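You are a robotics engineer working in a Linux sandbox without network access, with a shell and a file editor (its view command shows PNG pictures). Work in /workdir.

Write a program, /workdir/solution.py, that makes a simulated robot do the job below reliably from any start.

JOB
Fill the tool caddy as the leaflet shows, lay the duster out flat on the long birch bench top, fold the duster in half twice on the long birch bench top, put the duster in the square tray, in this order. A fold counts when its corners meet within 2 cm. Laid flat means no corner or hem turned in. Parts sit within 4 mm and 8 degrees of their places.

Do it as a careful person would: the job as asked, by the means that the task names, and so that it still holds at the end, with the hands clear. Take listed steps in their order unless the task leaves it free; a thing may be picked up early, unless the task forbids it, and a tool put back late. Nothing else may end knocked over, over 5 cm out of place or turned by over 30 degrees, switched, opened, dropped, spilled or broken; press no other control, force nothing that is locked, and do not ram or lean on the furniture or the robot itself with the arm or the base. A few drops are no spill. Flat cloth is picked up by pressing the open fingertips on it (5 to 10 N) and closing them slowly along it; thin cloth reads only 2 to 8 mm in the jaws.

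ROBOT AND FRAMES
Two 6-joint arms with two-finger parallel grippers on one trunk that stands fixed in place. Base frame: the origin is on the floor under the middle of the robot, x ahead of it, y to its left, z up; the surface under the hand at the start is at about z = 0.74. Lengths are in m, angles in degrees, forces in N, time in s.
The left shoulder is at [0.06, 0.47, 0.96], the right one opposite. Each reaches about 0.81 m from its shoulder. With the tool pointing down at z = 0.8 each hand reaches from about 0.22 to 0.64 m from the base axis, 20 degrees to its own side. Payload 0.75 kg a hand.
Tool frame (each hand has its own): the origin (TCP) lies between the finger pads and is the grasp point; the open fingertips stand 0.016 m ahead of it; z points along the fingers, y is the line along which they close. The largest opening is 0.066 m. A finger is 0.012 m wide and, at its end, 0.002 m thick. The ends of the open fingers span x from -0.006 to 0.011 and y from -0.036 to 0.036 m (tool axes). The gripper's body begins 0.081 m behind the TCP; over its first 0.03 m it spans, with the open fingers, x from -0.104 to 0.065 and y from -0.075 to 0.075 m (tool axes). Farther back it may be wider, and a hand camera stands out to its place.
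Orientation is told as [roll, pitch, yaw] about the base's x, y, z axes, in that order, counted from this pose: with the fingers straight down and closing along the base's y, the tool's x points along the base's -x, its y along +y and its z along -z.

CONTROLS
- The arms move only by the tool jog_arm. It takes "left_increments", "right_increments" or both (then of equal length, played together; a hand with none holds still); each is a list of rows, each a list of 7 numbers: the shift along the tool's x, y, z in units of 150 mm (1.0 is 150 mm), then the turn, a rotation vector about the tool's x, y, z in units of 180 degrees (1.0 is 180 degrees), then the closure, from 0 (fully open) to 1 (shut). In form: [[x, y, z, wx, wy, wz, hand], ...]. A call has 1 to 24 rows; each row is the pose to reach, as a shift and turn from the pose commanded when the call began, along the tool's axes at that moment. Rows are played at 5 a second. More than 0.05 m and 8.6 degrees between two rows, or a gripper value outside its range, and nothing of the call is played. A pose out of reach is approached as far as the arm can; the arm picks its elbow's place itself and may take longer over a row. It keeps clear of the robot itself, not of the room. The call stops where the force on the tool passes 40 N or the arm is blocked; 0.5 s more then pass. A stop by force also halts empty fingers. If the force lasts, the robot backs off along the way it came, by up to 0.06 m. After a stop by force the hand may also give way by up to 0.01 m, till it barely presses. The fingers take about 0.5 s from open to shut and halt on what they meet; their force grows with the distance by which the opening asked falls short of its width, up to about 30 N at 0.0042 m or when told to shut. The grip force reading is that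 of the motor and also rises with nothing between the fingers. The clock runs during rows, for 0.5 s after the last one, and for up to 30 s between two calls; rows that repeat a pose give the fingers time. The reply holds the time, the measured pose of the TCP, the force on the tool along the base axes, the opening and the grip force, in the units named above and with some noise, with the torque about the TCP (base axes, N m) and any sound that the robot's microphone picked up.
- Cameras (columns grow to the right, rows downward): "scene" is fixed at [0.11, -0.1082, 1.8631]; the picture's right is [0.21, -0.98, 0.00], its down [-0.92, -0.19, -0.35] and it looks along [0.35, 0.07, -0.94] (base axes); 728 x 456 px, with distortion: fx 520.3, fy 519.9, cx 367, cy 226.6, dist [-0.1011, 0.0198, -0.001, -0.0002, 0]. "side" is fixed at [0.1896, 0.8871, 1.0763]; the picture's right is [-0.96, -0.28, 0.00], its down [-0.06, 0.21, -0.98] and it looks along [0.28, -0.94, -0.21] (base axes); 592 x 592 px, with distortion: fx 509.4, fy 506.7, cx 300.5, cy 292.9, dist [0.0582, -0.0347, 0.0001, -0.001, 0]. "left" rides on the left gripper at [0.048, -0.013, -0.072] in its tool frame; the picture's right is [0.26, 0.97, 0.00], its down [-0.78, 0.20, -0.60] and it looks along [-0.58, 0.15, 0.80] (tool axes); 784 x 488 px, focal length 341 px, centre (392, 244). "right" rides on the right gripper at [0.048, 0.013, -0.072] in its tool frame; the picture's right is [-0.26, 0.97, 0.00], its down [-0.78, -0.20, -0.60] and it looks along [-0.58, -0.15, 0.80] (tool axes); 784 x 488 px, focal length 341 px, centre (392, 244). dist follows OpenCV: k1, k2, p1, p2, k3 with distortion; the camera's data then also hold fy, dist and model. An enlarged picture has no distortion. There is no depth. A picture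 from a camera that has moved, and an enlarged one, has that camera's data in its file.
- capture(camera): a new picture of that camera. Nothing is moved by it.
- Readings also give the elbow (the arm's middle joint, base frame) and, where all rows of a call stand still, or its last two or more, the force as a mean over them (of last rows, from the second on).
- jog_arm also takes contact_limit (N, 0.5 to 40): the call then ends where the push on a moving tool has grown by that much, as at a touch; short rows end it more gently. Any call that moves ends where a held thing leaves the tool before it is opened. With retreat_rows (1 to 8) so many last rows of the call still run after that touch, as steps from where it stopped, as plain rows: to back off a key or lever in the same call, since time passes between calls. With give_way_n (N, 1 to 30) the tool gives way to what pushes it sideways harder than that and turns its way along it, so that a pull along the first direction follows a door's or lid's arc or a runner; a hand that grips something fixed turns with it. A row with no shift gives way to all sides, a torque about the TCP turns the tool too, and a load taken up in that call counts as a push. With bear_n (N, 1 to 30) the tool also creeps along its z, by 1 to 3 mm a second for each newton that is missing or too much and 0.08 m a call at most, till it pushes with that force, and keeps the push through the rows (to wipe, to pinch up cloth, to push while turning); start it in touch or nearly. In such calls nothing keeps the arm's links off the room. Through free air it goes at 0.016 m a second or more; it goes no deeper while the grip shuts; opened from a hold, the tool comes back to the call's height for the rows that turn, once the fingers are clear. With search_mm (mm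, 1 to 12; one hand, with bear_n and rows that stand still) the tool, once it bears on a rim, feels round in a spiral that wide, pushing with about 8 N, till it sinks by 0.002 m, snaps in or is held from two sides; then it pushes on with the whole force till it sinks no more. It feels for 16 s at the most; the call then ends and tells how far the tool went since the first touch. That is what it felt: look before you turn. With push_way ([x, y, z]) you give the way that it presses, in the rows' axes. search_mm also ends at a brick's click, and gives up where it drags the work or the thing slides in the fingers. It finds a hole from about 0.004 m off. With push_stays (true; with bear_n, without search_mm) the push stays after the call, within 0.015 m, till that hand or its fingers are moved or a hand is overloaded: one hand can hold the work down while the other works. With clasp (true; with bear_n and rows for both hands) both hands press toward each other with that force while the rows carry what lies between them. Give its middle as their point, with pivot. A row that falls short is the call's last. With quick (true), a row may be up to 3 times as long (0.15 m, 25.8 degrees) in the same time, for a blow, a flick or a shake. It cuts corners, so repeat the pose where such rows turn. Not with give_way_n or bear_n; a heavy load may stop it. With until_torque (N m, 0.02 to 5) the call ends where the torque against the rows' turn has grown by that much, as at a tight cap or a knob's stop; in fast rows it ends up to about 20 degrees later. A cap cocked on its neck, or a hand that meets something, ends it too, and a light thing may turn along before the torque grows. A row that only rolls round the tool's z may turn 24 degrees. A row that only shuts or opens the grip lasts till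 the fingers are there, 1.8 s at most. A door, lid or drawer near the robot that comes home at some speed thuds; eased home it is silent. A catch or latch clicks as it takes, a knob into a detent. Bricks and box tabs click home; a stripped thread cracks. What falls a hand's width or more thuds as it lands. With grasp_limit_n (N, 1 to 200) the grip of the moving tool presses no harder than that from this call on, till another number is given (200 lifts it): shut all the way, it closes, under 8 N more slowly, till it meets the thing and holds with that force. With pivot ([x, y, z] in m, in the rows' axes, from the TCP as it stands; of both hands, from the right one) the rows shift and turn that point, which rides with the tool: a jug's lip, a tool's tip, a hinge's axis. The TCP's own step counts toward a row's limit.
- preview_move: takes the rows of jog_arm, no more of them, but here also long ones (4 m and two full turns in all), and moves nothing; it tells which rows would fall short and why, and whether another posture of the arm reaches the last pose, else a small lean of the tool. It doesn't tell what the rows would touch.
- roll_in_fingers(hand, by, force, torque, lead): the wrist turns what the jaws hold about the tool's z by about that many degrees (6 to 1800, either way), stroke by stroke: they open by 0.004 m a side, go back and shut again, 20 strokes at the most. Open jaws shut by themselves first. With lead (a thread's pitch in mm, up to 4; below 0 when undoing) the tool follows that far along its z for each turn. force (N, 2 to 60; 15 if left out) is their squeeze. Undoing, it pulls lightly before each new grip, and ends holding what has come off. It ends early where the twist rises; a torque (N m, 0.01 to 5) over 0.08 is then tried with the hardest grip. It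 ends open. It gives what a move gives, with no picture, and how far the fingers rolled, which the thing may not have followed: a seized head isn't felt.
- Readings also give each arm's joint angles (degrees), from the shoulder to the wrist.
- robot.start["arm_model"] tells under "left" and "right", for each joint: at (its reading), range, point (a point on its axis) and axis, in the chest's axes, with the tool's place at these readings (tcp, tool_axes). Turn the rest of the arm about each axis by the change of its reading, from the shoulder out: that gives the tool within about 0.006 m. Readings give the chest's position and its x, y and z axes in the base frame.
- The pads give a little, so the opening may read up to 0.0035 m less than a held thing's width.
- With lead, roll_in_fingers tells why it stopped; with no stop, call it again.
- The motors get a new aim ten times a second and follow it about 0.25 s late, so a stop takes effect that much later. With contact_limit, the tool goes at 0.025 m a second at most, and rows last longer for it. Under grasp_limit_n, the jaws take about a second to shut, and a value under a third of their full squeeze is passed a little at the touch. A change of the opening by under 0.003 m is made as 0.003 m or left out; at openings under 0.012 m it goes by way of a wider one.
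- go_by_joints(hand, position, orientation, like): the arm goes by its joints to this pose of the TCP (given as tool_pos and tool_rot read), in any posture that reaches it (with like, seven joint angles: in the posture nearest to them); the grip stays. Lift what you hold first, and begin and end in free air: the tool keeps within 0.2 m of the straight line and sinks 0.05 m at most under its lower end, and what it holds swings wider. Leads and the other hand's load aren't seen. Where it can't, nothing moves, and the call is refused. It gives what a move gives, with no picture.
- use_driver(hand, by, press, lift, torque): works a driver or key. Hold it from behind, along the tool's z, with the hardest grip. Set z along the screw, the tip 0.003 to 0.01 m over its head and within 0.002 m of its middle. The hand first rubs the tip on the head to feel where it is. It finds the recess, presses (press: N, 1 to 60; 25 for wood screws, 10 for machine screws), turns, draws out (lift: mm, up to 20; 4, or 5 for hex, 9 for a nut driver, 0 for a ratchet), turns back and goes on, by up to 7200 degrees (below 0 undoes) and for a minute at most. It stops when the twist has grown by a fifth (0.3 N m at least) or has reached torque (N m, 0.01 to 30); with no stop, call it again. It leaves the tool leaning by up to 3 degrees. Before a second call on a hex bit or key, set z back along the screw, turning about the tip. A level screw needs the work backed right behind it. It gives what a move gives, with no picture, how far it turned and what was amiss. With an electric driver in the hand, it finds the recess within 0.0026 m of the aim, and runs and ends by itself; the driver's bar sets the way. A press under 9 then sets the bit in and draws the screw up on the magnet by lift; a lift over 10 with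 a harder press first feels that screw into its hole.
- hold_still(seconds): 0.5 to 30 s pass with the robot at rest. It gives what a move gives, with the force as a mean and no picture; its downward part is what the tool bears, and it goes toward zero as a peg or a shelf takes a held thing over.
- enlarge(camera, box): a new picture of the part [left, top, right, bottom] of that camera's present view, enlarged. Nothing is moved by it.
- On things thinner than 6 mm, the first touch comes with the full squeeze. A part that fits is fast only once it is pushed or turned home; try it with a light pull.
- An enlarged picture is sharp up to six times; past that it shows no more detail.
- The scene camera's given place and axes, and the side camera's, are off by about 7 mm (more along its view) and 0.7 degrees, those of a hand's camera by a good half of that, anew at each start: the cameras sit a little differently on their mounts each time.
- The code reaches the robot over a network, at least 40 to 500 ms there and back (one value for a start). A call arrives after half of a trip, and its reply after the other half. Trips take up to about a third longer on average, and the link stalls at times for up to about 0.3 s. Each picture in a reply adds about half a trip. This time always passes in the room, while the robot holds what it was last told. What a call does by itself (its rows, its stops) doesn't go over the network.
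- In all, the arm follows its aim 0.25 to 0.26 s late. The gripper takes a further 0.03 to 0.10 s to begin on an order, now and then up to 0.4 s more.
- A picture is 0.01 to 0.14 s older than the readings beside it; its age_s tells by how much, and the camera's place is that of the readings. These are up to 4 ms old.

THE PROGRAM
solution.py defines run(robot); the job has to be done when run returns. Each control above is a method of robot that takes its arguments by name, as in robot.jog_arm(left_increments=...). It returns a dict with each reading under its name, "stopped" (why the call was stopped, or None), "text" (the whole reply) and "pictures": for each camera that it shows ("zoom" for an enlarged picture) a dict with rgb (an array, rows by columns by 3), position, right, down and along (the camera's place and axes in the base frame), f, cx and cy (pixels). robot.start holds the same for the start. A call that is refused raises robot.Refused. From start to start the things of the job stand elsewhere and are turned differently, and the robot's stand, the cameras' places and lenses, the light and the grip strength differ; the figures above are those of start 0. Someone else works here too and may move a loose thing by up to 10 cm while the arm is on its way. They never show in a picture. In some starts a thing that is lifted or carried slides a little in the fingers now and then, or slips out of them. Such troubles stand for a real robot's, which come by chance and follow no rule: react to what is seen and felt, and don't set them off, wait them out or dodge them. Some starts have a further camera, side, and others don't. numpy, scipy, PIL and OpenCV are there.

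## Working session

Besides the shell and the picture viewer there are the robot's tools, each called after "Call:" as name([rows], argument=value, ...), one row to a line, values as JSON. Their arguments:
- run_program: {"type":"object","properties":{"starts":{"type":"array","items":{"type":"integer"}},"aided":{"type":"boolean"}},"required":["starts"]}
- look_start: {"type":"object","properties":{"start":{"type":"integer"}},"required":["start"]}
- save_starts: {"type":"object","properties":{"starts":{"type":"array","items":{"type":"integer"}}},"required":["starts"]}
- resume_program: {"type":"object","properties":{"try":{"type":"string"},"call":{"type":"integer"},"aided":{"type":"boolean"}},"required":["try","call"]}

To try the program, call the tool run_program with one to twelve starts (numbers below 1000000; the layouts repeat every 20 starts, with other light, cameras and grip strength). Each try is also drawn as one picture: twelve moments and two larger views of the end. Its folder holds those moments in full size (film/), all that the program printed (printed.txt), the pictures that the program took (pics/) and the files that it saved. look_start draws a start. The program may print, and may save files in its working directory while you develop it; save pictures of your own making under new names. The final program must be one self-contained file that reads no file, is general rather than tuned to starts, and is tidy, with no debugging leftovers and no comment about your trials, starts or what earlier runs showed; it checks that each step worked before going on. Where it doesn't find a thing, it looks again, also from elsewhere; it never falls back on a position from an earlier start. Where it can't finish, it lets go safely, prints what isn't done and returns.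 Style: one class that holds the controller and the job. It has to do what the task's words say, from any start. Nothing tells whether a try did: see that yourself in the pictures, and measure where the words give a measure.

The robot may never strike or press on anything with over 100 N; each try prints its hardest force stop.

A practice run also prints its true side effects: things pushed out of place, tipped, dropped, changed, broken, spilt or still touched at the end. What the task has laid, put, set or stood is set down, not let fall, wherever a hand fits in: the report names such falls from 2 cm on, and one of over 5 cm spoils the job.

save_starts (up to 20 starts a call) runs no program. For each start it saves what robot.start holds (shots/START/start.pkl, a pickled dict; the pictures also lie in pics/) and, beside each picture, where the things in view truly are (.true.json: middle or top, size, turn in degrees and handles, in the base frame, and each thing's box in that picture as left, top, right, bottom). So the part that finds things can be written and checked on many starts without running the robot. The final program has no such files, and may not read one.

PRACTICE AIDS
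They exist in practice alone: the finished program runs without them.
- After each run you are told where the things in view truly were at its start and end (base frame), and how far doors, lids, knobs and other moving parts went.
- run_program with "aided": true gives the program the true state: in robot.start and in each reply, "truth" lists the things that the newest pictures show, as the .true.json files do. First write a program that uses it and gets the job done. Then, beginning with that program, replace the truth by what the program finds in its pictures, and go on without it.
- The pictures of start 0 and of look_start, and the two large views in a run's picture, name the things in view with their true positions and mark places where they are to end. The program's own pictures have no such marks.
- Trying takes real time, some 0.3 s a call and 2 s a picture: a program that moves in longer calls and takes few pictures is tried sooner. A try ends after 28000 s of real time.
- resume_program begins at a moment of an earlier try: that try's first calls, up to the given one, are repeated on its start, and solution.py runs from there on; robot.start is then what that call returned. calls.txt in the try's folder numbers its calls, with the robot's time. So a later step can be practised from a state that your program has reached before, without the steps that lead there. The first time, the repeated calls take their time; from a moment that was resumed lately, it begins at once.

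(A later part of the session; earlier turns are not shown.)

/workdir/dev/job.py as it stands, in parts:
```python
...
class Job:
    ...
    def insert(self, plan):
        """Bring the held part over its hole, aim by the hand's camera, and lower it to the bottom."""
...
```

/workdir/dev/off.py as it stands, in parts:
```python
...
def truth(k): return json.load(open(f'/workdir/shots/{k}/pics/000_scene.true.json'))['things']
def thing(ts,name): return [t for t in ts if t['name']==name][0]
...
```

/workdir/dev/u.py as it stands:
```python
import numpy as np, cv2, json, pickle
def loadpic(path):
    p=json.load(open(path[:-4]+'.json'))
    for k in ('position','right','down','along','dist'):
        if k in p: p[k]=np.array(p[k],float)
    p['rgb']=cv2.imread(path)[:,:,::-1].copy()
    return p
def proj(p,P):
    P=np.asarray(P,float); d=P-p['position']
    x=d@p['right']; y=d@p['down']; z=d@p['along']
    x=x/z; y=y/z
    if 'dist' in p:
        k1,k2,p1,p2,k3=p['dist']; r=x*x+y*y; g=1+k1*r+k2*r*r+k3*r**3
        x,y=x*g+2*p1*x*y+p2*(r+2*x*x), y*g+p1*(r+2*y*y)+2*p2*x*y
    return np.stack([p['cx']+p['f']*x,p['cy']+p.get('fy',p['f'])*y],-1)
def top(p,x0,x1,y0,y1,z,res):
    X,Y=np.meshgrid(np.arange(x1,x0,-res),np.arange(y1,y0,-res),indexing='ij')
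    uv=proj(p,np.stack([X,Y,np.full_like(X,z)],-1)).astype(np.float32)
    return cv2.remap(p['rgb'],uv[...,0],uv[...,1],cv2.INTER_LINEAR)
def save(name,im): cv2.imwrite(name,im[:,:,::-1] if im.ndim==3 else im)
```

```bash
cd /workdir && cat parts/20_camera.py parts/50_cloth_moves.py
```

```text
    # ---- Cameras and calibration ----

    def view(self, camera, picture):
        """A picture together with the calibrated pose of its camera."""
        left, _, right = np.linalg.svd(np.c_[picture["right"], picture["down"], picture["along"]])
        view = Record(camera=camera, rgb=picture["rgb"], shades=shades(picture["rgb"]) - self.casts[camera],
                      blurred={},
                      given=frame(picture["position"], left @ right), bend=picture.get("dist"),
                      focal=np.array([picture["f"], picture.get("fy", picture["f"])]),
                      centre=np.array([picture["cx"], picture["cy"]]),
                      joints=self.read_joints(camera) if camera in HANDS else None)
        if camera in HANDS:
            view.on_tool = np.linalg.inv(self.forward(camera, view.joints)) @ view.given
        view.pose = self.camera_pose(view)
        return view

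    def camera_pose(self, view):
        mount = nudge(self.mounts[view.camera])
        if view.camera in HANDS:
            tool = self.forward(view.camera, view.joints + self.offsets[view.camera])
            return tool @ view.on_tool @ mount
        given = (self.scene or view).given
        return given @ mount @ np.linalg.inv(given) @ view.given

    def look(self, hand):
        return self.view(hand, self.call("capture", camera=hand)["pictures"][hand])

    def look_down(self, low, high):
        """An enlarged scene picture of the bench between two corners."""
        corners = [(x, y, z) for x in (low[0], high[0]) for y in (low[1], high[1])
                   for z in (BENCH, BENCH + 0.09)]
        size = self.scene.rgb.shape[1::-1]
        pixels = np.clip(project(self.scene, corners, self.camera_pose(self.scene)), 0, size)
        box = np.r_[pixels.min(0), pixels.max(0)].astype(int).tolist()
        return self.view("scene", self.call("enlarge", camera="scene", box=box)["pictures"]["zoom"])

    def search_caddy(self, view, low, high, yaws, leeway):
        """Seek the pattern of rings and dark holes on the level of the caddy's top.

        Tells how well it matches, the caddy's pose, and where each ring was seen.
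        """
        cell = 0.0015
        grid = ground(low, high, CADDY_TOP, cell)
        plan = sample(view.shades, project(view, grid))
        plan = np.where(np.isnan(plan), np.float32([*WOOD, 5.0]), plan)
        dark = cv2.filter2D(plan[..., 2], -1, annulus(0.020, 0.024, cell) - annulus(0, 0.009, cell))
        marks = {name: 0.15 * np.clip(dark, 0, 0.8) for name in HOLES}
        for name, (radius, tint) in RINGS.items():
            tinted = plan[..., :2] @ np.float32(np.array(tint) / np.dot(tint, tint))
            ridge = annulus(radius - 0.0015, radius + 0.0015, cell)
            sides = (annulus(radius + 0.004, radius + 0.007, cell), annulus(0, radius - 0.004, cell))
            marks[name] = marks[name] + np.minimum(*[cv2.filter2D(tinted, -1, ridge - side)
                                                     for side in sides]).clip(0, 0.3)
        width = 2 * round(leeway / cell) + 1
        spread = {name: cv2.dilate(mark, np.ones((width, width))) + 0.1 * mark
                  for name, mark in marks.items()}
        best = (-1.0, None)
        for yaw in yaws:
            steps = {name: np.round(turn([0, 0, yaw])[:2, :2] @ hole / cell).astype(int)
                     for name, hole in HOLES.items()}
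            total = sum(np.roll(spread[name], -step, (0, 1)) for name, step in steps.items())
            if total.max() > best[0]:
                middle = np.unravel_index(total.argmax(), total.shape)
                best = (total.max(), frame(grid[middle], turn([0, 0, yaw])))
        seen = {}
        for name in RINGS:
            near = length(grid - self.hole(name, best[1])) < 1.5 * leeway + 0.002
            if near.any() and marks[name][near].max() > 0.15:
                seen[name] = grid[near][marks[name][near].argmax()]
        return best[0], best[1], seen

    def hole(self, name, caddy=None):
        return carry(self.caddy if caddy is None else caddy, (*HOLES[name], 0))

    def fit_rings(self, view, rough=None, doubt=(0.03, 0.1)):
        """Where the caddy's rings say that the camera is; None if too little of them shows."""
        spokes = np.tile(circle(36), (len(RINGS), 1)) @ self.caddy[:3, :3].T
        points = np.concatenate([self.hole(name) + radius * spokes[:36]
                                 for name, (radius, _) in RINGS.items()])
        tints = np.repeat([tint for _, tint in RINGS.values()], 36, 0)
        rows = np.arange(len(points))
        change = np.zeros(6)
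        if rough:
            middles = np.array([self.hole(name) for name in rough])
            pixels = project(view, list(rough.values()))
            change = least_squares(lambda six: np.r_[
                (project(view, middles, view.pose @ nudge(six)) - pixels).ravel(),
                six[:3] / 0.008, six[3:] / 0.05], change, loss="soft_l1", f_scale=2).x
        for span in (0.005, 0.004, 0.003, 0.003):
            pose = view.pose @ nudge(change)
            radii = np.r_[np.linspace(-span, span, 25), span + 0.0005, span + 0.001]
            pixels = project(view, points[:, None] + radii[:, None] * spokes[:, None], pose)
            colours = sample(view.shades, pixels)[..., :2]
            wood = colours[:, 24:].mean(1)
            colours = np.nan_to_num(colours[:, :25] - wood[:, None])
            share = (colours * tints[:, None]).sum(-1) / (tints ** 2).sum(-1)[:, None]
            peak = share.max(1)
            ridge = np.clip(share - 0.5 * peak[:, None], 0, None)
            stray = length(colours[rows, share.argmax(1)] - peak[:, None] * tints)
            good = ((peak > 0.25) & (stray < 0.35 * peak + 0.05) & (ridge[:, 0] + ridge[:, -1] == 0)
                    & (length(wood - WOOD) < 0.33) & (length(np.ptp(pixels, axis=1)) > 3))
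            if good.sum() < (24 if doubt[0] > 0.01 else 9):
                return None
            found = (ridge[good, :, None] * pixels[good, :25]).sum(1) / ridge[good].sum(1)[:, None]
            along = (project(view, points + 0.001 * np.cross(UP, spokes), pose)
                     - project(view, points, pose))[good]
            across = unit(along[:, ::-1] * [-1, 1])
            fit = least_squares(lambda six: np.r_[
                ((project(view, points[good], view.pose @ nudge(six)) - found) * across).sum(1),
                0.3 * six / np.repeat(doubt, 3)], change, loss="soft_l1", f_scale=0.3)
            change = fit.x
        if np.median(np.abs(fit.fun)) > 0.6:
            return None
        return Record(view=view, rings=good.reshape(len(RINGS), -1).sum(1),
                      pose=np.linalg.inv(self.caddy) @ view.pose @ nudge(change),
                      spread=0.09 * np.linalg.inv(fit.jac.T @ fit.jac))

    def adjust(self):
        """Fit joint offsets, camera mounts and the caddy's place to all sightings of its rings."""
        play = np.diag(np.repeat([0.0007, 0.002], 3) ** 2)
        weights = [np.linalg.cholesky(np.linalg.inv(
            seen.spread + play * (1 if seen.view.camera in HANDS else 0.01))).T
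            for seen in self.sightings]
        doubt = np.r_[np.tile(DEGREE * np.array([1.2, 1.2, 1.2, 3, 3, 3]), 2),
                      np.tile(np.repeat([0.003, 0.005], 3), 2),
                      [0.006, 0.006, 0.01, 0.01, 0.01, 0.01], [1, 1, 1]]

        def misses(values):
            self.offsets = dict(zip(HANDS, values[:12].reshape(2, 6)))
            self.mounts = dict(zip(HANDS + ("scene",), values[12:30].reshape(3, 6)))
            self.caddy = frame(at_height(values[30:], CADDY_TOP), turn(values[32] * UP))
            return np.concatenate([values / doubt] + [
                weight @ difference(self.caddy @ seen.pose, self.camera_pose(seen.view))
                for seen, weight in zip(self.sightings, weights)])

        values = np.concatenate([*self.offsets.values(), *self.mounts.values(),
                                 self.caddy[:2, 3], [heading(self.caddy[:, 0])]])
        fit = least_squares(misses, values, loss="soft_l1", f_scale=2, x_scale=np.minimum(doubt, 0.02),
                            ftol=1e-4)
        return misses(fit.x)[len(doubt):].reshape(-1, 6)

    def find_caddy(self):
        """Find the caddy in the scene camera's picture, and tell what was seen of its rings."""
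        low, high = (0.2, -0.6), (0.72, 0.6)
        for _ in range(3):
            view = self.look_down(low, high)
            _, caddy, _ = self.search_caddy(view, low, high, np.arange(0, 360, 4) * DEGREE, 0.002)
            near = caddy[:2, 3] - 0.12, caddy[:2, 3] + 0.12
            view = self.look_down(*near)
            _, self.caddy, rough = self.search_caddy(
                view, *near, heading(caddy[:, 0]) + np.arange(-6, 7) * DEGREE, 0.002)
            seen = self.fit_rings(view, rough)
            if seen and (seen.rings > 8).sum() >= 3:
                return seen
        raise RuntimeError("the caddy was not found")

    def balance(self, view):
        """Take the colour cast out of a camera's pictures, going by the grey board."""
        points = carry(self.board, ground(-0.45 * BOARD, 0.45 * BOARD, 0, 0.005))
        colours = sample(view.shades, project(view, points)).reshape(-1, 3)
        grey = colours[(length(colours[:, :2] - GREY) < 0.2) & (colours[:, 2] > 4.5), :2]
        if len(grey) > 100:
            self.casts[view.camera][:2] += np.median(grey, 0) - GREY

    def find_rectangle(self, view, low, high, size, height, yaws):
        """The pose of a grey or bluish rectangle on the wooden bench; None if there is none."""
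        cell = 0.0025
        grid = ground(low, high, height, cell)
        colours = sample(view.shades, project(view, grid))
        bluish = colours[..., 1] - colours[..., 0]
        bluish = np.nan_to_num(np.clip((bluish - np.nanpercentile(bluish, 35) - 0.25) / 0.1, -1, 1))
        offsets = np.moveaxis(np.mgrid[-85:86, -85:86], 0, -1) * cell
        best = (0.9, None)
        for yaw in yaws:
            out = (np.abs(offsets @ turn(yaw * UP)[:2, :2]) - size[:2] / 2).max(-1)
            inner, outer = (out < 0) & (out > -0.012), (out > 0) & (out < 0.012)
            scores = cv2.filter2D(bluish, -1, np.float32(inner / inner.sum() - outer / outer.sum()),
                                  borderType=cv2.BORDER_CONSTANT)
            if scores.max() > best[0]:
                best = (scores.max(), frame(grid.reshape(-1, 3)[scores.argmax()], turn(yaw * UP)))
        return best[1]

    def find_board(self):
        low, high = self.caddy[:2, 3] - 0.33, self.caddy[:2, 3] + (0.2, 0.33)
        for _ in range(3):
            view = self.look_down(low, high)
            self.board = self.find_rectangle(view, low, high, BOARD - 0.01, BOARD_TOP,
                                             heading(self.caddy[:, 0]) + np.arange(-12, 13) * DEGREE)
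            if self.board is not None:
                return self.balance(view)
        raise RuntimeError("the caddy's board was not found")

    def find_tray(self):
        low, high = (0.15, -0.85), (0.75, self.board[1, 3] - 0.15)
        for _ in range(3):
            self.tray = self.find_rectangle(self.look_down(low, high), low, high, TRAY, BENCH + 0.02,
                                            np.arange(-45, 45, 1.5) * DEGREE)
            if self.tray is not None:
                return
        raise RuntimeError("the tray was not found")

    def viewpoint(self, hand, target, axes, distance):
        """The tool pose with these axes from which its camera sees a target above the fingers."""
        sight = unit(np.array([-0.27, -0.12 * SIDE[hand], 0.95]))
        return frame(target - axes @ (distance * sight + HAND_CAMERA), axes)

    def calibration_poses(self, hand, count):
        """Poses that see the caddy steeply from within reach and differ as much as they can."""
        middle = self.caddy[:3, 3]
        poses = [self.viewpoint(hand, middle, pointing(*DEGREE * np.array(angles)), distance)
                 for *angles, distance in product(SIDE[hand] * np.arange(-40, 121, 20),
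                                                  range(-9, 45, 6), (-18, 0, 18), (0.21, 0.25, 0.3))]
        poses = [pose for pose in poses if pose[2, 3] > 0.895 and self.slack(hand, pose) > 0.03
                 and carry(pose, (-0.12, 0, -0.11))[0] < middle[0] + 0.16]
        slants = np.arccos([unit(carry(pose, HAND_CAMERA) - middle)[2] for pose in poses])
        poses = [pose for pose, slant in zip(poses, slants)
                 if slant < max(40 * DEGREE, slants.min() + 14 * DEGREE)]
        joints = np.array([self.inverse(hand, pose) for pose in poses]) * [2, 2, 1, 2, 2, 0.7]
        chosen = [length(joints - joints.mean(0)).argmin()]
        while len(chosen) < min(count, len(poses)):
            chosen.append(length(joints[:, None] - joints[chosen]).min(1).argmax())
        chosen[1:7] = sorted(chosen[1:7], key=lambda index: joints[index, 5])
        return [poses[index] for index in chosen]

    def calibrate(self, hand):
        """Learn the arm's joint offsets and its camera's mount by looking at the caddy."""
        count = 0
        for pose in self.calibration_poses(hand, 16):
            self.move({hand: self.route(hand, pose, 0.9)})
            view = self.look(hand)
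            seen = self.fit_rings(view) if count > 2 else None
            if not seen:
                middle = self.caddy[:2, 3]
                yaws = heading(self.caddy[:, 0]) + np.arange(-12, 13, 2) * DEGREE
                *_, rough = self.search_caddy(view, middle - 0.16, middle + 0.16, yaws, 0.005)
                seen = self.fit_rings(view, rough) if len(rough) >= 3 else None
            if seen and (seen.rings > 8).sum() >= 3:
                self.sightings.append(seen)
                self.adjust()
                count += 1
                if count == 1:
                    self.balance(view)
            if count == 7:
                break
        if count < 3:
            raise RuntimeError(f"the {hand} hand's camera did not see the caddy")
    # ---- Seeing and handling cloth ----

    def see_cloth(self):
        """The duster's outline on the bench, and the tips that stick out of it."""
        self.park(*HANDS)
        cell = 0.001
        low, high = self.area.middle[:2] - (0.22, 0.27), self.area.middle[:2] + (0.28, 0.27)
        view = self.look_down(low, high)
        grid = ground(low, high, BENCH + 0.003, cell)
        blue = np.nan_to_num(sample(view.shades, project(view, grid))[..., 1])
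        bench, yellow = np.median(blue[(blue < -0.15) & (blue > -0.65)]), np.percentile(blue, 3)
        labels, _ = ndimage.label(ndimage.binary_opening(blue < (bench + yellow) / 2, iterations=2))
        mask = ndimage.binary_fill_holes(labels == np.bincount(labels[labels > 0]).argmax())
        contour = max(cv2.findContours(np.uint8(mask), cv2.RETR_EXTERNAL, cv2.CHAIN_APPROX_NONE)[0],
                      key=len)[:, 0, ::-1]
        outline, inside = grid[tuple(contour.T)], grid[mask]
        cover = cv2.filter2D(np.float32(mask), -1, annulus(0, 0.025, cell))[tuple(contour.T)]
        cover = ndimage.gaussian_filter1d(cover, 2, mode="wrap")
        tips = []
        for index in np.flatnonzero((cover == ndimage.minimum_filter1d(cover, 41, mode="wrap"))
                                    & (cover < 0.44)):
            near = inside[length(inside - outline[index]) < 0.03]
            tips.append(Record(point=outline[index], angle=360 * cover[index],
                               inward=unit(near.mean(0) - outline[index])))
        return Record(view=view, outline=outline, inside=inside, tips=tips, middle=inside.mean(0),
                      size=len(inside) * cell ** 2)

    def fingertip(self, hand):
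        return carry(self.pose(hand), FINGERTIP * UP)

    def pinch_axes(self, hand, point, closing, freedom=30):
        """Level-jawed tool axes for a pinch that closes along about the heading `closing`."""
        outward = heading(point - self.links[hand].shoulder)
        options = []
        for swerve, flip, lean in product(range(-90, 90, 10), (-90, 90), range(-45, 46, 5)):
            yaw = closing + (swerve + flip) * DEGREE
            cost = (abs(lean) + 0.3 * abs(swerve) + 3 * max(0, abs(swerve) - freedom)
                    + 12 * (1 - np.cos(yaw - outward)))
            options.append((cost, yaw, lean * DEGREE))
        for _, yaw, lean in sorted(options):
            axes = pointing(yaw, lean)
            if self.slack(hand, frame(point - FINGERTIP * axes[:, 2], axes)) > 0.03:
                return axes
        return None

    def pinch(self, hand, point, axes, width=0.04, force=6):
        """Press the open fingertips on the cloth, close them along it, and lift it a little."""
        low = frame(point - FINGERTIP * axes[:, 2], axes)
        self.closure[hand] = 1 - width / FULL_OPENING
        self.move({hand: self.route(hand, shifted(low, 0.05 * UP), 0.87)})
        self.move({hand: shifted(low, 0.012 * UP)}, stride=0.015)
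        self.trim(hand, FINGERTIP * UP, point, 0.002, 2)
        self.move({hand: shifted(self.pose(hand), UP * (BENCH - 0.003 - self.fingertip(hand)[2]))},
                  stride=0.008)
        closing = np.r_[[self.closure[hand]] * 4, np.linspace(self.closure[hand], 1, 9), 1]
        if self.play({hand: [self.joints(hand)] * len(closing)}, {hand: closing}, bear_n=force,
                     push_way=(-axes[2]).tolist()):
            self.set_opening([hand], 0, 3)
        self.move({hand: shifted(self.pose(hand), 0.025 * UP)}, stride=0.009)
        self.yaws[hand] = heading(-axes[:, 0])
        return self.opening(hand) > 0.0008

    def pinch_tip(self, hand, tip, inset=0.016):
        point = tip.point + inset * tip.inward
        axes = self.pinch_axes(hand, point, heading(tip.inward) + np.pi / 2)
        return axes is not None and self.pinch(hand, point, axes)

    def lead_cloth(self, paths, stride=0.025, **options):
        """Take fingertips through points, with the hands as upright as their reach allows."""
        return self.move({hand: [self.eased(hand, frame(point + FINGERTIP * UP,
                                                        pointing(self.yaws[hand])), FINGERTIP, 0.1)
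                                 for point in path] for hand, path in paths.items()}, stride, **options)

    def let_go(self, *hands, width=0.03):
        self.set_opening(hands, width, 3)
        self.move({hand: shifted(self.pose(hand), 0.07 * UP) for hand in hands})

    def spot(self, ahead, left, height):
        """A point over the free part of the bench, counted from its middle."""
        return self.area.middle + (ahead, left, height)

    def lead_pair(self, path, span, **options):
        """Take the two hands, `span` apart, through (ahead, height) points."""
        shift = -max(0.0, span / 2 - 0.125)
        return self.lead_cloth({hand: [self.spot(ahead, shift - SIDE[hand] * span / 2, height)
                                       for ahead, height in path] for hand in HANDS}, **options)

    def drag_out(self, tip):
        """Let the duster hang from one tip and lay it out behind that tip."""
        if not self.pinch_tip("right", tip):
            return False
        here = self.fingertip("right")
        self.yaws["right"] = 0.0
        self.lead_cloth({"right": [here + 0.12 * UP, self.spot(0.12, -0.1, 0.41),
                                   self.spot(0.19, -0.14, 0.40), self.spot(0.13, -0.1, 0.35),
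                                   self.spot(-0.08, 0.07, 0.05), self.spot(-0.115, 0.1, 0.012)]})
        self.let_go("right")
        return True

    def stretch(self, span):
        """Widen the hands until the cloth between them is taut; tells how far apart they are."""
        for span in np.arange(span, 0.4, 0.015):
            self.lead_pair([(0.0, 0.32)], span)
            apart = self.fingertip("left") - self.fingertip("right")
            pull = np.subtract(self.state["right_wrist_force"], self.state["left_wrist_force"])
            self.say('stretch', round(span, 3), round(length(apart), 3), round(pull @ unit(apart) / 2, 1))
            if span - length(apart) > 0.014:
                break
        return length(apart)

    def spread(self, left, right):
        """Hold the duster taut by two tips and lay it down by drawing it toward the robot."""
        if not (self.pinch_tip("left", left) and self.pinch_tip("right", right)):
            self.let_go(*HANDS)
            return None
        span = length(self.fingertip("left") - self.fingertip("right")) - 0.01
        self.lead_cloth({hand: [self.fingertip(hand) + 0.1 * UP] for hand in HANDS})
        self.yaws = {hand: SIDE[hand] * 25 * DEGREE for hand in HANDS}
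        self.lead_pair([(0.0, 0.32)], span)
        span = self.stretch(span + 0.015)
        self.side('hang')
        self.lead_pair([(0.17, 0.29), (0.14, 0.24), (-0.08, 0.035), (-0.12, 0.008)], span)
        self.let_go(*HANDS)
        return span
```

```bash
cd /workdir && cat dev/exp.py dev/off.py build.py solution.py tile.py brief.py; ls runs | tr '\n' ' '
```

```text
import sys,time,pickle,traceback
from job import *
import job
np.set_printoptions(precision=1,suppress=True,linewidth=200)
class Exp(Job):
    """experiment wrapper: logs calls, keeps truth"""
    def __init__(s,robot,resume=None,closure=None):
        s.n=0; s.t0=time.time(); s.log=[]; s.truth={}; s.views=[]; s.note(robot.start)
        if resume is None:
            super().__init__(robot); s.sidepic=robot.start['pictures'].get('side'); return
        s.robot=robot; s.state=robot.start; s.restore(resume); s.sightings=[]; s.views=[None]
        if not hasattr(s,'sidepic'): s.sidepic=pickle.load(open(f"/workdir/shots/{resume.split('start')[1].split('/')[0]}/start.pkl",'rb'))['pictures']['side']
        if 'left_tool_pos' not in s.state: s.call('hold_still',seconds=.5)
        for h in HANDS:
            s.lead[h]=np.zeros(6); s.lead[h][1:3]=s.strain(h); s.closure[h]=1. if s.opening(h)<.012 else 1-s.opening(h)/FULL_OPENING
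    def note(s,r):
        if r.get('truth'):
            s.all=r['truth']
            for t in r['truth']: s.truth[t['name']]=t
    def call(s,control,**kw):
        r=super().call(control,**kw); s.n+=1; s.note(r)
        s.log.append((control,kw,{k:v for k,v in r.items() if k not in('pictures','text')}))
        if r.get('stopped') and 'contact_limit' not in kw: s.say('STOP',r['stopped'])
        return r
    def view(s,camera,picture):
        v=super().view(camera,picture)
        s.views.append((s.n,{k:x for k,x in vars(v).items() if k not in('rgb','shades','blurred')},getattr(s,'all',None),s.state.get(camera+'_gripper_width'))); return v
    def say(s,*a):
        with open('out.txt','a') as f: print(f"[{s.n} {s.state['clock']:.0f}s {time.time()-s.t0:.0f}r]",*a,file=f)
    def keep(s):
        return {k:v for k,v in vars(s).items() if k not in('robot','state','log','views','n','t0','truth','all','sightings')}
    def mark(s,name):
        pickle.dump((s.n,s.keep()),open(name+'.pkl','wb')); s.say('MARK',name)
    def restore(s,path):
        n,d=pickle.load(open(path,'rb')); vars(s).update(d); s.n=n
    def dump(s): pickle.dump((s.log,s.views,s.keep()),open('log.pkl','wb'))
    def go(s,f):
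        try: f(s)
        except Exception as e: s.say(" < ".join(f"{f.name}:{f.lineno}" for f in traceback.extract_tb(e.__traceback__)[::-1][:7]),repr(e)); print('EXC',repr(e)[:150])
        s.dump()
    def prep(s,hands=HANDS):
        s.park(*HANDS); s.sightings.append(s.find_caddy()); s.adjust(); s.find_board()
        c=np.array(s.truth['tool caddy']['centre']); s.tc=frame(at_height(c,CADDY_TOP))
        for h in hands: s.calibrate(h); s.park(h)
        s.find_board(); s.find_tray()
        s.fix=s.caddy@np.linalg.inv(s.tc); s.yaws={}; c=s.caddy[:3,3]; s.area=Record(middle=np.array([c[0]-.105,c[1]-.285,BENCH]))
        s.say('cal',len(s.sightings),s.fix[:3,3]*1000,*[np.degrees(s.offsets[h]) for h in HANDS]); s.mark('cal')
    def check(s,tag,plan):
        ts=[t for t in s.all if any(k in t['name'] for k in('tube','dropper','punch'))]
        P=s.pose(plan.hand)@plan.held; mid=carry(P,s.shapes[plan.name].height/2*UP); t=min(ts,key=lambda t:length(np.array(t['centre'])-mid))
        hole=np.array(s.truth['tool caddy']['centre'])+turn(np.radians(s.truth['tool caddy']['yaw']+90)*UP)@[*HOLES[plan.name],0]; hole[2]=.759
        e=mid-plan.goal[:3,3]; tr=np.array(t['centre'])-hole
        s.say(tag,'foot',(P[:3,3]-plan.goal[:3,3])*1000,'est-true',(e-tr)*1000,'tilt',round(np.degrees(np.arccos(P[2,2])),1),t['tilt'],'yaw',t['yaw'],'F',s.state[plan.hand+'_wrist_force'])
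    def survey(s):
        old=dict(s.parts); super().survey()
        T=parts_of(s.all,s.fix); s.say('survey',*[f"{n[:3]}:"+('LOST' if n not in s.parts else 'IN' if s.seated(n) else ('lie' if s.parts[n][2,2]<.7 else '')+(f"{length(carry(s.parts[n],.034*UP)-carry(T[n],.034*UP))*1000:.0f}" if n in T else '?')) for n in PARTS],s.truth['tool caddy']['centre'],s.truth['tool caddy']['yaw'])
    def corners(s): return carry(s.fix,s.truth['duster']['own_corners'])
    def see_cloth(s):
        c=super().see_cloth(); s.draw(c.view,'see',c); return c
    def snap(s,tag=''):
        m=s.area.middle; v=s.look_down(m[:2]-.22,m[:2]+.22); s.draw(v,tag)
    def draw(s,v,tag,c=None):
        m=s.area.middle; lo,hi=m[:2]-(.19,.22),m[:2]+(.25,.22); g=ground(lo,hi,BENCH+.003,.001)[::-1,::-1]
        t=np.ascontiguousarray(np.nan_to_num(sample(v.rgb.astype(np.float32),project(v,g))).astype(np.uint8))
        px=lambda p:(int((g[0,0,1]-p[1])*1000),int((g[0,0,0]-p[0])*1000))
        if c:
            for q in c.tips: cv2.line(t,px(q.point),px(q.point+.016*q.inward),(0,0,255),1); cv2.putText(t,str(int(q.angle)),px(q.point-.012*q.inward),0,.45,(0,0,255),1)
        msg=[tag,c and round(c.size/DUSTER**2,2)]
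        if 'duster' in s.truth:
            d=s.truth['duster']
            for i,p in enumerate(s.corners()): cv2.circle(t,px(p),2,(255,0,0),-1); cv2.putText(t,str(i),px(p-[.004,.004,0]),0,.5,(255,0,0),1)
            msg+=['open',d['lies_open'],'top',d['top_z'],((s.corners()-m)*1000).round().astype(int).tolist()]
        cv2.imwrite(f's{s.n:03d}_{tag}.png',t[:,:,::-1]); s.say(*msg)
    def rep(s,h,tag=''): s.say(tag,h,s.fingertip(h)*1000,'F',s.state[h+'_wrist_force'],'w',s.opening(h),s.state[h+'_finger_force'],s.state['stopped'])
    def side(s,tag=''):
        p=s.sidepic
        if p is None: return
        from u import proj
        c=s.caddy[:3,3]; uv=proj(p,np.array([[x,c[1]-y,z] for x in (c[0]-.27,c[0]+.12) for y in (.28,.4) for z in (.73,1.17)]))
        box=np.clip(np.r_[uv.min(0),uv.max(0)],0,591).astype(int).tolist()
        r=s.robot.enlarge(camera='side',box=box); s.note(r); z=r['pictures']['zoom']['rgb']; s.n+=1; s.views.append(None)
        if 'duster' in s.truth: s.say('side',tag,((s.corners()-s.area.middle)*1000).round().astype(int).tolist())
        k=440/max(z.shape); cv2.imwrite(f's{s.n:03d}_side_{tag}.png',cv2.resize(z,None,fx=k,fy=k,interpolation=cv2.INTER_AREA)[:,:,::-1])
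COL=['black','blue','red','yellow']
def parts_of(ts,fix=np.eye(4)):
    out={}; tubes=[t for t in ts if t['name']=='parts tube']
    if len(tubes)<4: tubes=[]
    for n,t in list(zip([c+' tube' for c in COL],tubes))+[(n,t) for t in ts for n in('dropper','punch') if n in t['name']]:
        R=turn([0,0,np.radians(t['yaw'])])
        if t['tilt']>45: R=np.array([[0,1,0],[0,0,-1],[-1,0,0.]])
        out[n]=fix@frame(np.array(t['centre'])-R[:,2]*t['size'][2]/2,R)
    return out
# offline helpers
import sys; sys.path.insert(0,'/workdir/dev')
import json,glob,pickle,time,warnings
from job import *
from u import loadpic,save
np.set_printoptions(precision=1,suppress=True,linewidth=200)
def fake(k):
    st=pickle.load(open(f'/workdir/shots/{k}/start.pkl','rb'))
    return Job(Record(start=st,Refused=ValueError))
def truth(k): return json.load(open(f'/workdir/shots/{k}/pics/000_scene.true.json'))['things']
def thing(ts,name): return [t for t in ts if t['name']==name][0]
def runviews(run):
    """views of a run as Records (calibrated poses as they were), with truth"""
    log,views,keep=pickle.load(open(f'/workdir/runs/{run}/log.pkl','rb')); out=[]
    fs=[f for f in sorted(glob.glob(f'/workdir/runs/{run}/pics/*.png'),key=lambda f:int(f.split('/')[-1].split('_')[0])) if '/000_' not in f]
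    vs=views[1:]; fs=fs[len(fs)-len(vs):]
    for e,f in zip(vs,fs):
        if e is None: continue
        n,d,tr,w=e
        v=Record(**d); v.rgb=cv2.imread(f)[:,:,::-1].copy(); v.shades=shades(v.rgb); v.n=n; v.blurred={}; v.truth=tr; v.width=w; v.file=f; out.append(v)
    return out,keep,log
# build.py [final]: joins parts/*.py into dev/job.py (and solution.py with "final")
import glob,sys
src='\n'.join(open(f).read().rstrip('\n')+'\n' for f in sorted(glob.glob('/workdir/parts/*.py')))
src=src.replace('\n\n\n\n','\n\n\n')
compile(src,'job.py','exec')
open('/workdir/dev/job.py','w').write(src)
if 'final' in sys.argv: open('/workdir/solution.py','w').write(src)
print(len(src.splitlines()),'lines')
import sys; sys.path.insert(0,'/workdir/dev')
from exp import *
def main(s):
    s.prep(); s.say('board',(s.board[:3,3]-s.caddy[:3,3])*1000,'tray',(s.tray[:3,3]-carry(s.fix,s.truth['square tray'].get('top') or s.truth['square tray']['centre']))*1000,round(np.degrees(heading(s.tray[:,0]))),s.truth['square tray']['yaw']); s.fill_caddy(); s.mark('filled')
def run(robot): Exp(robot).go(main)
import sys,cv2,numpy as np
# tile.py out cols scale files...
out,cols,sc=sys.argv[1],int(sys.argv[2]),float(sys.argv[3])
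import os
if os.path.exists(out): os.remove(out)
ims=[]
for f in [f for f in sys.argv[4:] if os.path.exists(f)]:
    im=cv2.imread(f); im=cv2.resize(im,None,fx=sc,fy=sc,interpolation=cv2.INTER_AREA if sc<1 else cv2.INTER_CUBIC)
    cv2.putText(im,f.split('/')[-1][:-4],(3,14),0,0.5,(0,0,255),1,cv2.LINE_AA); ims.append(im)
h=max(i.shape[0] for i in ims); w=max(i.shape[1] for i in ims)
rows=(len(ims)+cols-1)//cols
M=np.zeros((rows*h,cols*w,3),np.uint8)
for k,i in enumerate(ims): M[k//cols*h:k//cols*h+i.shape[0],k%cols*w:k%cols*w+i.shape[1]]=i
cv2.imwrite(out,M)
import sys,glob,re
for d in sorted(glob.glob(f'/workdir/runs/{sys.argv[1]}_*')):
    L=open(d+'/out.txt').read().splitlines(); print('==',d.split('/')[-1],L[-1][:22])
    hov=[l.split('hover ')[1].split(' [')[0].split()[-1] for l in L if '] hover' in l]; held=[l.split('held ')[1].split(' [')[0].split()[-1] for l in L if '] held' in l]
    print('hover',*hov,'\nheld',*held,'\nlowered',*[l.split('lowered ')[1].split()[0] for l in L if '] lowered' in l])
    err=[max(abs(float(x)) for x in re.search(r'est-true \[(.*?)\]',l).group(1).split()) for l in L if '] over' in l]; print('err',*err)
    for l in L:
        if any(k in l for k in('STOP','LOST','False','None','Error','Refused','board')): print(l[:200])
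    print([l for l in L if 'survey' in l][-1])
002_start0 003_start0 003_start5 003_start7 003_start8 004_start0 004_start7 005_start13 005_start4 005_start7 006_start0 007_start0 007_start15 007_start7 007_start8 008_start0 009_start0 009_start15 009_start7 009_start9 010_start0 010_start7 010_start9 011_start0 011_start15 011_start7 011_start9 012_start9 013_start20 013_start21 013_start22 013_start23 013_start24 013_start25 013_start26 013_start27 013_start28 013_start29 013_start30 013_start31 014_start40 014_start43 014_start47 015_start40 016_start40 017_start42 017_start43 018_start43 018_start46 018_start48 018_start51 018_start56 018_start58 
```

```bash
cd /workdir && cat parts/30_parts.py parts/40_caddy.py; tail -3 runs/018_start51/calls.txt; tail -2 runs/018_start*/out.txt | cut -c1-200
```

```text
    # ---- Seeing the parts ----

    def match(self, view, name, poses, blur):
        """For each pose, how well the part's silhouette and colour changes lie on edges of a picture."""
        if blur not in view.blurred:
            view.blurred[blur] = cv2.GaussianBlur(view.shades, (0, 0), 0.7 * blur)
        shape = self.shapes[name]
        eyes = np.einsum("ki,kij->kj", view.pose[:3, 3] - poses[:, :3, 3], poses[:, :3, :3])
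        front = eyes @ shape.normals.T > (shape.middles * shape.normals).sum(1)
        which, border = np.nonzero(front[:, shape.own] & np.where(front[:, shape.beyond], shape.differ,
                                                                 shape.convex))
        points = shape.ends[border] @ poses[which, :3, :3].transpose(0, 2, 1) + poses[which, None, :3, 3]
        sunk = points[:, 0, 2] < self.floor(poses[:, :3, 3])[which] - 0.004
        ends = project(view, points)
        along = ends[:, 1] - ends[:, 0]
        inward = unit(along[:, ::-1] * [1, -1])
        inner, outer, deep, beyond = (
            sample(image, ends.mean(1) + way * inward) for image, way in (
                (view.blurred[blur], blur), (view.blurred[blur], -blur),
                (view.shades, blur + 2), (view.shades, -blur - 2)))
        contrast = np.nan_to_num(length((inner - outer) * [1, 1, 0.6]))
        materials = shape.materials[border]
        fits = (0.15 + 0.85 * likeness(deep, materials)) * (1 - 0.6 * likeness(beyond, materials))
        aslant = np.minimum(length(unit(eyes)[:, :2]) / 0.45, 1) ** 2
        weights = length(along) * np.where(shape.differ[border], aslant[which] + 0.01, 1) * ~sunk
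        return (np.bincount(which, weights * fits * contrast / (contrast + 0.15), len(poses))
                / (np.bincount(which, weights, len(poses)) + 1e-6))

    def refine(self, view, name, pose, pivot, doubt, rounds):
        """Improve a part's pose by a random search within six doubts, told in the frame `pivot`."""
        scale = view.focal[0] / length(view.pose[:3, 3] - pose[:3, 3])
        inside = np.linalg.inv(pivot) @ pose
        best, spread = np.zeros(6), np.eye(6)
        for left in range(rounds - 1, -1, -1):
            blur = int(np.clip(scale * max(doubt[:3]) * (left / rounds) ** 2, 1, 10))
            trials = self.chance.multivariate_normal(best, spread, 64)
            poses = pivot @ np.array([nudge(trial * doubt) for trial in trials]) @ inside
            scores = self.match(view, name, poses, blur) - 0.002 * length(trials) ** 2
            steps = trials[np.argsort(-scores)[:10]] - best
            best, spread = best + steps.mean(0), 0.3 * spread + 0.07 * steps.T @ steps
        pose = pivot @ nudge(best * doubt) @ inside
        return Record(pose=pose, score=self.match(view, name, pose[None], 2)[0])

    def refine_resting(self, view, name, pose, shift, rounds=9):
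        """Improve the pose of a part that can only slide and turn on what it rests on."""
        angle = 0.09 if name == "dropper" or pose[2, 2] < 0.7 else 0.0
        return self.refine(view, name, pose, frame(carry(pose, 0.03 * UP)),
                           np.array([shift, shift, 0.0003, 0, 0, angle]), rounds)

    def locate(self, view, name, low, high, lying):
        """The best place for a standing or a lying part between two corners of a picture."""
        shape, dropper = self.shapes[name], name == "dropper"
        mark, material = (0.04, "teal") if name == "punch" else (0.06, name.split()[0])
        spots = ground(low, high, 0, 0.003).reshape(-1, 3)
        spots[:, 2] = self.floor(spots) + (shape.radius if lying else mark)
        fits = likeness(sample(view.shades, project(view, spots)), MATERIALS["white" if dropper else material])
        spots = spots[np.argsort(-fits)[:np.clip((fits > 0.4).sum(), 5, 2500)]]
        poses = np.array([frame(spot - mark * axes[:, 2], axes) for axes in [
            turn(yaw * DEGREE * UP) @ turn([0, -np.pi / 2 * lying, 0])
            for yaw in (range(0, 360, 15) if lying else range(0, 90, 15) if dropper else [0])]
            for spot in spots])
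        blur = int(np.clip(0.0025 * view.focal[0] / length(view.pose[:3, 3] - spots[0]), 2, 10))
        scores = np.concatenate([self.match(view, name, poses[first:first + 1000], blur)
                                 for first in range(0, len(poses), 1000)])
        found = []
        for _ in range(3):
            pose = poses[scores.argmax()]
            found.append(self.refine_resting(view, name, pose, 0.002))
            scores[length(poses[:, :3, 3] - pose[:3, 3]) < 0.015] = 0
        return max(found, key=lambda seen: seen.score)

    def seat(self, name):
        return frame(self.hole(name) - HOLE_DEPTH * UP, self.caddy[:3, :3])

    def seated(self, name):
        return name in self.parts and length(self.parts[name][:3, 3] - self.seat(name)[:3, 3]) < 0.006

    def find_part(self, view, name, low, high):
        """The part's pose: where it was last seen if it is still there, else wherever it shows best."""
        found = []
        if name in self.parts:
            pose = self.seat(name) if self.seated(name) else self.parts[name]
            found.append(self.refine_resting(view, name, pose, 0.002))
            found[0].score += 0.12
        if not found or found[0].score < 0.5:
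            found += [self.locate(view, name, low, high, lying) for lying in (False, True)]
        best = max(found, key=lambda seen: seen.score)
        return best.pose if best.score > 0.27 else None

    def survey(self):
        """Find the parts and the duster in the scene camera's picture, looking farther for lost ones."""
        self.park(*HANDS)
        lost = list(PARTS)
        for reach in ((0.19, 0.25), (0.25, 0.45), (0.3, 0.8)):
            low, high = self.board[:2, 3] - reach, self.board[:2, 3] + reach
            view = self.look_down(low, high)
            for name in list(lost):
                pose = self.find_part(view, name, low, high)
                if pose is not None:
                    self.parts[name] = pose
                    lost.remove(name)
            if not lost:
                break
        self.parts = {name: pose for name, pose in self.parts.items() if name not in lost}

    # ---- Filling the caddy ----

    def floor(self, points):
        """The height of the caddy, the board or the bench under points."""
        return np.select([(np.abs(carry(np.linalg.inv(pose), points)[..., :2]) < size[:2] / 2).all(-1)
                          for pose, size in ((self.caddy, CADDY), (self.board, BOARD + 0.01))],
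                         [CADDY_TOP, BOARD_TOP], BENCH)

    def gripper(self, width):
        """Points on the outside of the gripper, in the tool's frame."""
        fingers = [(x, side * (width / 2 + out), FINGERTIP - back)
                   for back in np.linspace(0, 0.07, 9) for side in (-1, 1)
                   for x in np.linspace(-0.004 - 0.35 * back, 0.007 + 0.3 * back, 3)
                   for out in (0, 0.001 + 0.36 * back)]
        rail = product((-0.024, 0.034), np.linspace(-0.08, 0.08, 9), (-0.068, -0.1))
        camera = product((0.04, 0.07), (-0.027, 0, 0.027), (-0.066, -0.098))
        motor = product((-0.12, -0.09, -0.06), (-0.025, 0, 0.025), (-0.09, -0.14))
        wrist = [0.055 * spoke - back * UP for spoke in circle(8) for back in (0.15, 0.24)]
        return np.array([*fingers, *rail, *camera, *motor, *wrist])

    def clearance(self, points, name):
        """How far sets of points stay from all that stands on the bench but the named part."""
        local = carry(np.linalg.inv(self.caddy), points)
        gaps = [np.maximum((np.abs(local[..., :2]) - CADDY[:2] / 2).max(-1), local[..., 2] + 0.003),
                points[..., 2] - np.minimum(self.floor(points), BOARD_TOP) + 0.006, 0.165 - local[..., 0],
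                np.maximum(points[..., 0] - 0.21, points[..., 2] - 0.85)]
        for other, pose in self.parts.items():
            for height, radius, material in PARTS[other] * (other != name):
                middle = carry(pose, height * UP)
                gaps.append(np.maximum(
                    length(points[..., :2] - middle[:2]) - radius * (1.3 if material == "cream" else 1),
                    points[..., 2] - middle[2] - radius * length(pose[2, :2])))
        return np.min(gaps, axis=(0, -1))

    def best_stance(self, hand, name, poses, width):
        """Of some tool poses, the one that is most easily reached from above, and its cost."""
        easy = [(min(self.slack(hand, pose, shifted(pose, 0.07 * UP)), 0.25), pose) for pose in poses]
        easy = [(slack, pose) for slack, pose in easy if slack > 0.0]
        if not easy:
            return np.inf, None
        points = self.gripper(width)
        room = self.clearance(np.array([carry(pose, points) for _, pose in easy]), name)
        costs = [np.inf if gap < 0.001 else 4 * max(0.0, 1 - gap / 0.014) ** 2 + 2 * (1 - slack / 0.25) ** 2
                 + 0.1 * self.inverse(hand, pose)[5] ** 2 for gap, (slack, pose) in zip(room, easy)]
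        return min(costs), easy[np.argmin(costs)][1]

    def plan_transfer(self, name, goals, leans):
        """The best hand and grip for taking a part from where it is to one of some poses."""
        part, radius = self.parts[name], self.shapes[name].radius
        spins = [spin(angle * DEGREE) for angle in range(0, 360, 90 if name == "dropper" else 15)]
        lying = part[2, 2] < 0.7
        plans = []
        for hand, lean in product(HANDS, np.array(leans) * DEGREE):
            grip = frame(GRIP_HEIGHT * UP, pointing(0, lean))
            if lying:
                spare = radius - 0.005 - FINGERTIP * abs(np.sin(lean))
                grip = shifted(grip, [np.sign(lean) * min(0, spare), 0, -0.004])
            starts = [part @ turned @ grip for turned in ([spin(0), spin(np.pi)] if lying else spins)]
            cost, start = self.best_stance(hand, name, starts, 2 * radius + 0.016)
            if cost < np.inf:
                ends = [goal @ turned @ grip for goal in goals for turned in spins]
                more, end = self.best_stance(hand, name, ends, 2 * radius + 0.012)
                if end is not None:
                    plans.append(Record(cost=cost + more + 5 * (abs(lean) - 0.17) ** 2, hand=hand, name=name,
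                                        start=start, goal=end @ np.linalg.inv(start) @ part,
                                        width=2 * radius))
        return min((plan for plan in plans if plan.cost < np.inf), key=lambda plan: plan.cost, default=None)

    def free_spots(self, name):
        """Places on the board where a part can be stood clear of the others."""
        spots = carry(self.board, ground((-0.125, -0.1), (0.02, 0.101), 0, 0.04).reshape(-1, 3))
        room = self.clearance((spots + 0.012 * UP)[:, None], name)
        return [frame(spot) for spot in spots[room > 0.0175]]

    def holds(self, plan):
        return abs(self.opening(plan.hand) + 0.001 - plan.width) < 0.004

    def pick(self, plan):
        """Look at the part from just above, and take it if it is still as planned."""
        hand, name, part = plan.hand, plan.name, self.parts[plan.name]
        self.closure[hand] = 1 - (plan.width + 0.016) / FULL_OPENING
        over = shifted(plan.start, UP * (0.035 + (self.shapes[name].height - GRIP_HEIGHT) * part[2, 2]))
        if self.travel({hand: self.eased(hand, over)}, 0.9):
            return False
        seen = self.refine_resting(self.look(hand), name, part, 0.004, 14)
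        self.say('hover', name, round(seen.score, 2), difference(part, seen.pose) * 1000)
        if seen.score < 0.3 or length(seen.pose[:3, 3] - part[:3, 3]) > 0.012:
            return False
        start = seen.pose @ np.linalg.inv(part) @ plan.start
        self.move({hand: [shifted(start, UP * (self.pose(hand)[2, 3] - start[2, 3] - 0.01)),
                          shifted(start, 0.02 * UP)]}, stride=0.012)
        if self.lower(hand, np.zeros(3), start[:3, 3], 0.0012, 0.004) > 0.008:
            return False
        plan.held = np.linalg.inv(self.pose(hand)) @ seen.pose
        plan.held[1, 3] -= carry(plan.held, GRIP_HEIGHT * UP)[1]
        self.set_opening([hand], 0, 3, grasp_limit_n=22)
        return self.holds(plan)

    def see_held(self, plan):
        """Measure how the part sits in the fingers; gives the picture, or None if it is not seen there."""
        view, tool = self.look(plan.hand), self.pose(plan.hand)
        doubt = np.array([0.002, 0.0008, 0.002, 0.015, 0.05, 0.015])
        seen = self.refine(view, plan.name, tool @ plan.held, tool, doubt, 24)
        held = np.linalg.inv(tool) @ seen.pose
        self.say('held', plan.name, round(seen.score, 2), difference(plan.held, held) * 1000)
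        if seen.score < 0.2:
            return None
        plan.held = held
        return view

    def tool_for(self, plan, height):
        """The tool pose that holds the part upright, so high over its goal."""
        return shifted(plan.goal, height * UP) @ np.linalg.inv(plan.held)

    def insert(self, plan):
        """Bring the held part over its hole, aim by the hand's camera, and lower it to the bottom."""
        hand, name = plan.hand, plan.name
        self.move({hand: self.route(hand, self.tool_for(plan, HOLE_DEPTH + 0.025), 0.9)}, stride=0.025)
        for _ in range(6):
            self.move({hand: self.tool_for(plan, HOLE_DEPTH + 0.012)}, stride=0.008)
            view = self.holds(plan) and self.see_held(plan)
            if not view:
                return False
            rings = self.fit_rings(view, doubt=(0.002, 0.004))
            seat = self.seat(name)[:3, 3]
            if rings:
                seat = carry(view.pose @ np.linalg.inv(self.caddy @ rings.pose), seat)
            self.say('rings', rings and rings.rings, (seat - self.seat(name)[:3, 3]) * 1000)
            plan.goal = frame(seat, plan.goal[:3, :3])
            miss = difference(plan.goal, self.pose(hand) @ plan.held)
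            self.check('over', plan)
            if length(miss[:2]) > 0.006 or length(miss[3:]) > 2.5 * DEGREE:
                continue
            left = self.lower(hand, plan.held[:3, 3], seat, 0.0006, HOLE_DEPTH)
            self.check(f'lowered {left * 1000:.1f}', plan)
            if left < 0.008:
                return True
            self.move({hand: shifted(self.pose(hand), UP * (HOLE_DEPTH + 0.008 - left))}, stride=0.008)
        return False

    def release(self, plan):
        self.set_opening([plan.hand], plan.width + 0.012, 3)
        self.move({plan.hand: self.eased(plan.hand, shifted(self.pose(plan.hand), 0.065 * UP))}, stride=0.015)

    def stand(self, plan):
        """Stand the held part upright at the plan's goal."""
        hand = plan.hand
        self.move({hand: self.route(hand, self.tool_for(plan, 0.025), 0.9)}, stride=0.025)
        if self.holds(plan):
            self.check('stand', plan)
            self.lower(hand, plan.held[:3, 3], plan.goal[:3, 3] - 0.003 * UP, 0.003)
            self.check('stood', plan)

    def fit_part(self, name):
        """One attempt to put a part in its hole, or else to stand it where it can be taken better."""
        plan = None
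        if self.parts[name][2, 2] > 0.7:
            plan = self.plan_transfer(name, [self.seat(name)], range(0, 33, 4))
        direct = plan is not None
        plan = plan or self.plan_transfer(name, self.free_spots(name), [-65, -55, -45, 0, 20, 45, 55, 65])
        self.say('plan', name, direct, plan and (plan.hand, round(plan.cost, 1)))
        if plan is None:
            return
        if self.pick(plan):
            if not direct:
                self.stand(plan)
            elif not self.insert(plan) and self.holds(plan):
                plan.goal = self.parts[name]
                self.stand(plan)
            self.parts[name] = plan.goal
        self.release(plan)

    def fill_caddy(self):
        attempts = dict.fromkeys(PARTS, 0)
        while True:
            self.survey()
            due = [name for name in PARTS if name in self.parts and not self.seated(name)
                   and attempts[name] < 7]
            if not due:
                return
            attempts[due[0]] += 1
            self.fit_part(due[0])
209 375.2 s jog_arm
210 380.2 s jog_arm
211 380.6 s enlargetail: option used in invalid context -- 2
```

View /workdir/start0/pics/000_scene.png

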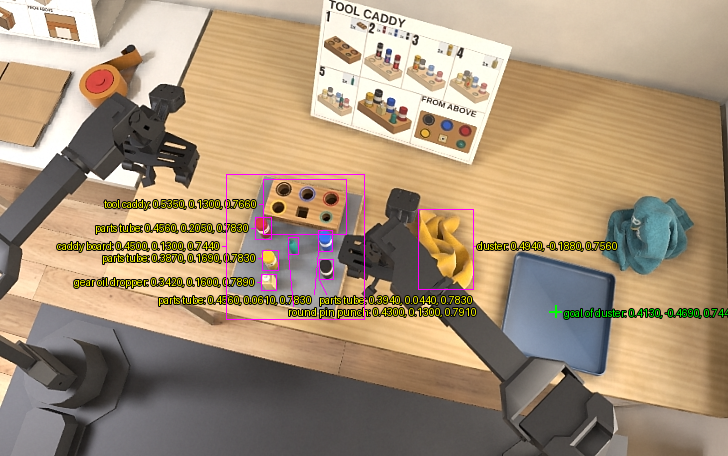

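```bash
cd /workdir && python -c "
import sys; sys.path.insert(0,'/workdir/dev')
from off import *
print(json.dumps(thing(truth(0),'duster')))
for k in range(20):
    t=truth(k); d=thing(t,'duster'); b=thing(t,'caddy board'); tr=[x for x in t if 'tray' in x['name']]
    print(k, b['centre'][:2], d['centre'], d.get('lies_open'), d['yaw'] if 'yaw' in d else '', tr and (tr[0].get('centre'),tr[0]['yaw']))
"; for d in runs/018_*; do echo $d; tail -n1 $d/calls.txt; grep MARK $d/out.txt; done
```

```text
{"name": "duster", "centre": [0.494, -0.188, 0.756], "corners": [[0.373, -0.228, 0.753], [0.59, -0.223, 0.748], [0.589, -0.139, 0.748], [0.427, -0.131, 0.75]], "top_z": 0.801, "own_corners": [[0.578, -0.139, 0.741], [0.59, -0.223, 0.748], [0.405, -0.196, 0.741], [0.432, -0.128, 0.741]], "lies_open": 0.27, "box": [418, 209, 473, 289]}
0 [0.45, 0.13] [0.494, -0.188, 0.756] 0.27  (None, -93.0)
1 [0.45, 0.08] [0.527, -0.223, 0.756] 0.26  (None, -92.0)
2 [0.4, 0.13] [0.437, -0.135, 0.757] 0.25  (None, -87.0)
3 [0.45, 0.08] [0.439, -0.236, 0.758] 0.29  (None, -82.0)
4 [0.4, 0.13] [0.465, -0.205, 0.756] 0.26  (None, -95.0)
5 [0.4, 0.13] [0.4, -0.104, 0.757] 0.25  (None, -87.0)
6 [0.4, 0.13] [0.41, -0.145, 0.757] 0.24  (None, -95.0)
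7 [0.45, 0.23] [0.395, -0.046, 0.755] 0.27  (None, -84.0)
8 [0.45, 0.08] [0.524, -0.227, 0.756] 0.25  (None, -94.0)
9 [0.45, 0.08] [0.467, -0.222, 0.756] 0.24  (None, -84.0)
10 [0.4, 0.13] [0.464, -0.13, 0.757] 0.25  (None, -85.0)
11 [0.45, 0.08] [0.506, -0.161, 0.757] 0.24  (None, -81.0)
12 [0.4, 0.13] [0.438, -0.137, 0.756] 0.26  (None, -90.0)
13 [0.45, 0.18] [0.424, -0.133, 0.758] 0.27  (None, -85.0)
14 [0.4, 0.18] [0.436, -0.062, 0.757] 0.26  (None, -90.0)
15 [0.4, 0.13] [0.373, -0.152, 0.756] 0.25  (None, -90.0)
16 [0.4, 0.13] [0.341, -0.137, 0.756] 0.25  (None, -86.0)
17 [0.4, 0.13] [0.384, -0.145, 0.756] 0.27  (None, -91.0)
18 [0.45, 0.08] [0.431, -0.13, 0.755] 0.28  (None, -92.0)
19 [0.4, 0.13] [0.441, -0.182, 0.757] 0.27  (None, -92.0)
runs/018_start43
246 439.6 s enlarge
[36 76s 55r] MARK cal
[246 439s 332r] MARK filled
runs/018_start46
273 510.8 s enlarge
[37 74s 55r] MARK cal
[273 510s 405r] MARK filled
runs/018_start48
311 459.0 s enlarge
[37 64s 49r] MARK cal
[311 459s 369r] MARK filled
runs/018_start51
211 380.6 s enlarge
[37 74s 54r] MARK cal
[211 380s 303r] MARK filled
runs/018_start56
232 354.8 s enlarge
[39 63s 51r] MARK cal
[232 355s 297r] MARK filled
runs/018_start58
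220 341.9 s enlarge
[39 66s 57r] MARK cal
[220 342s 282r] MARK filled
```

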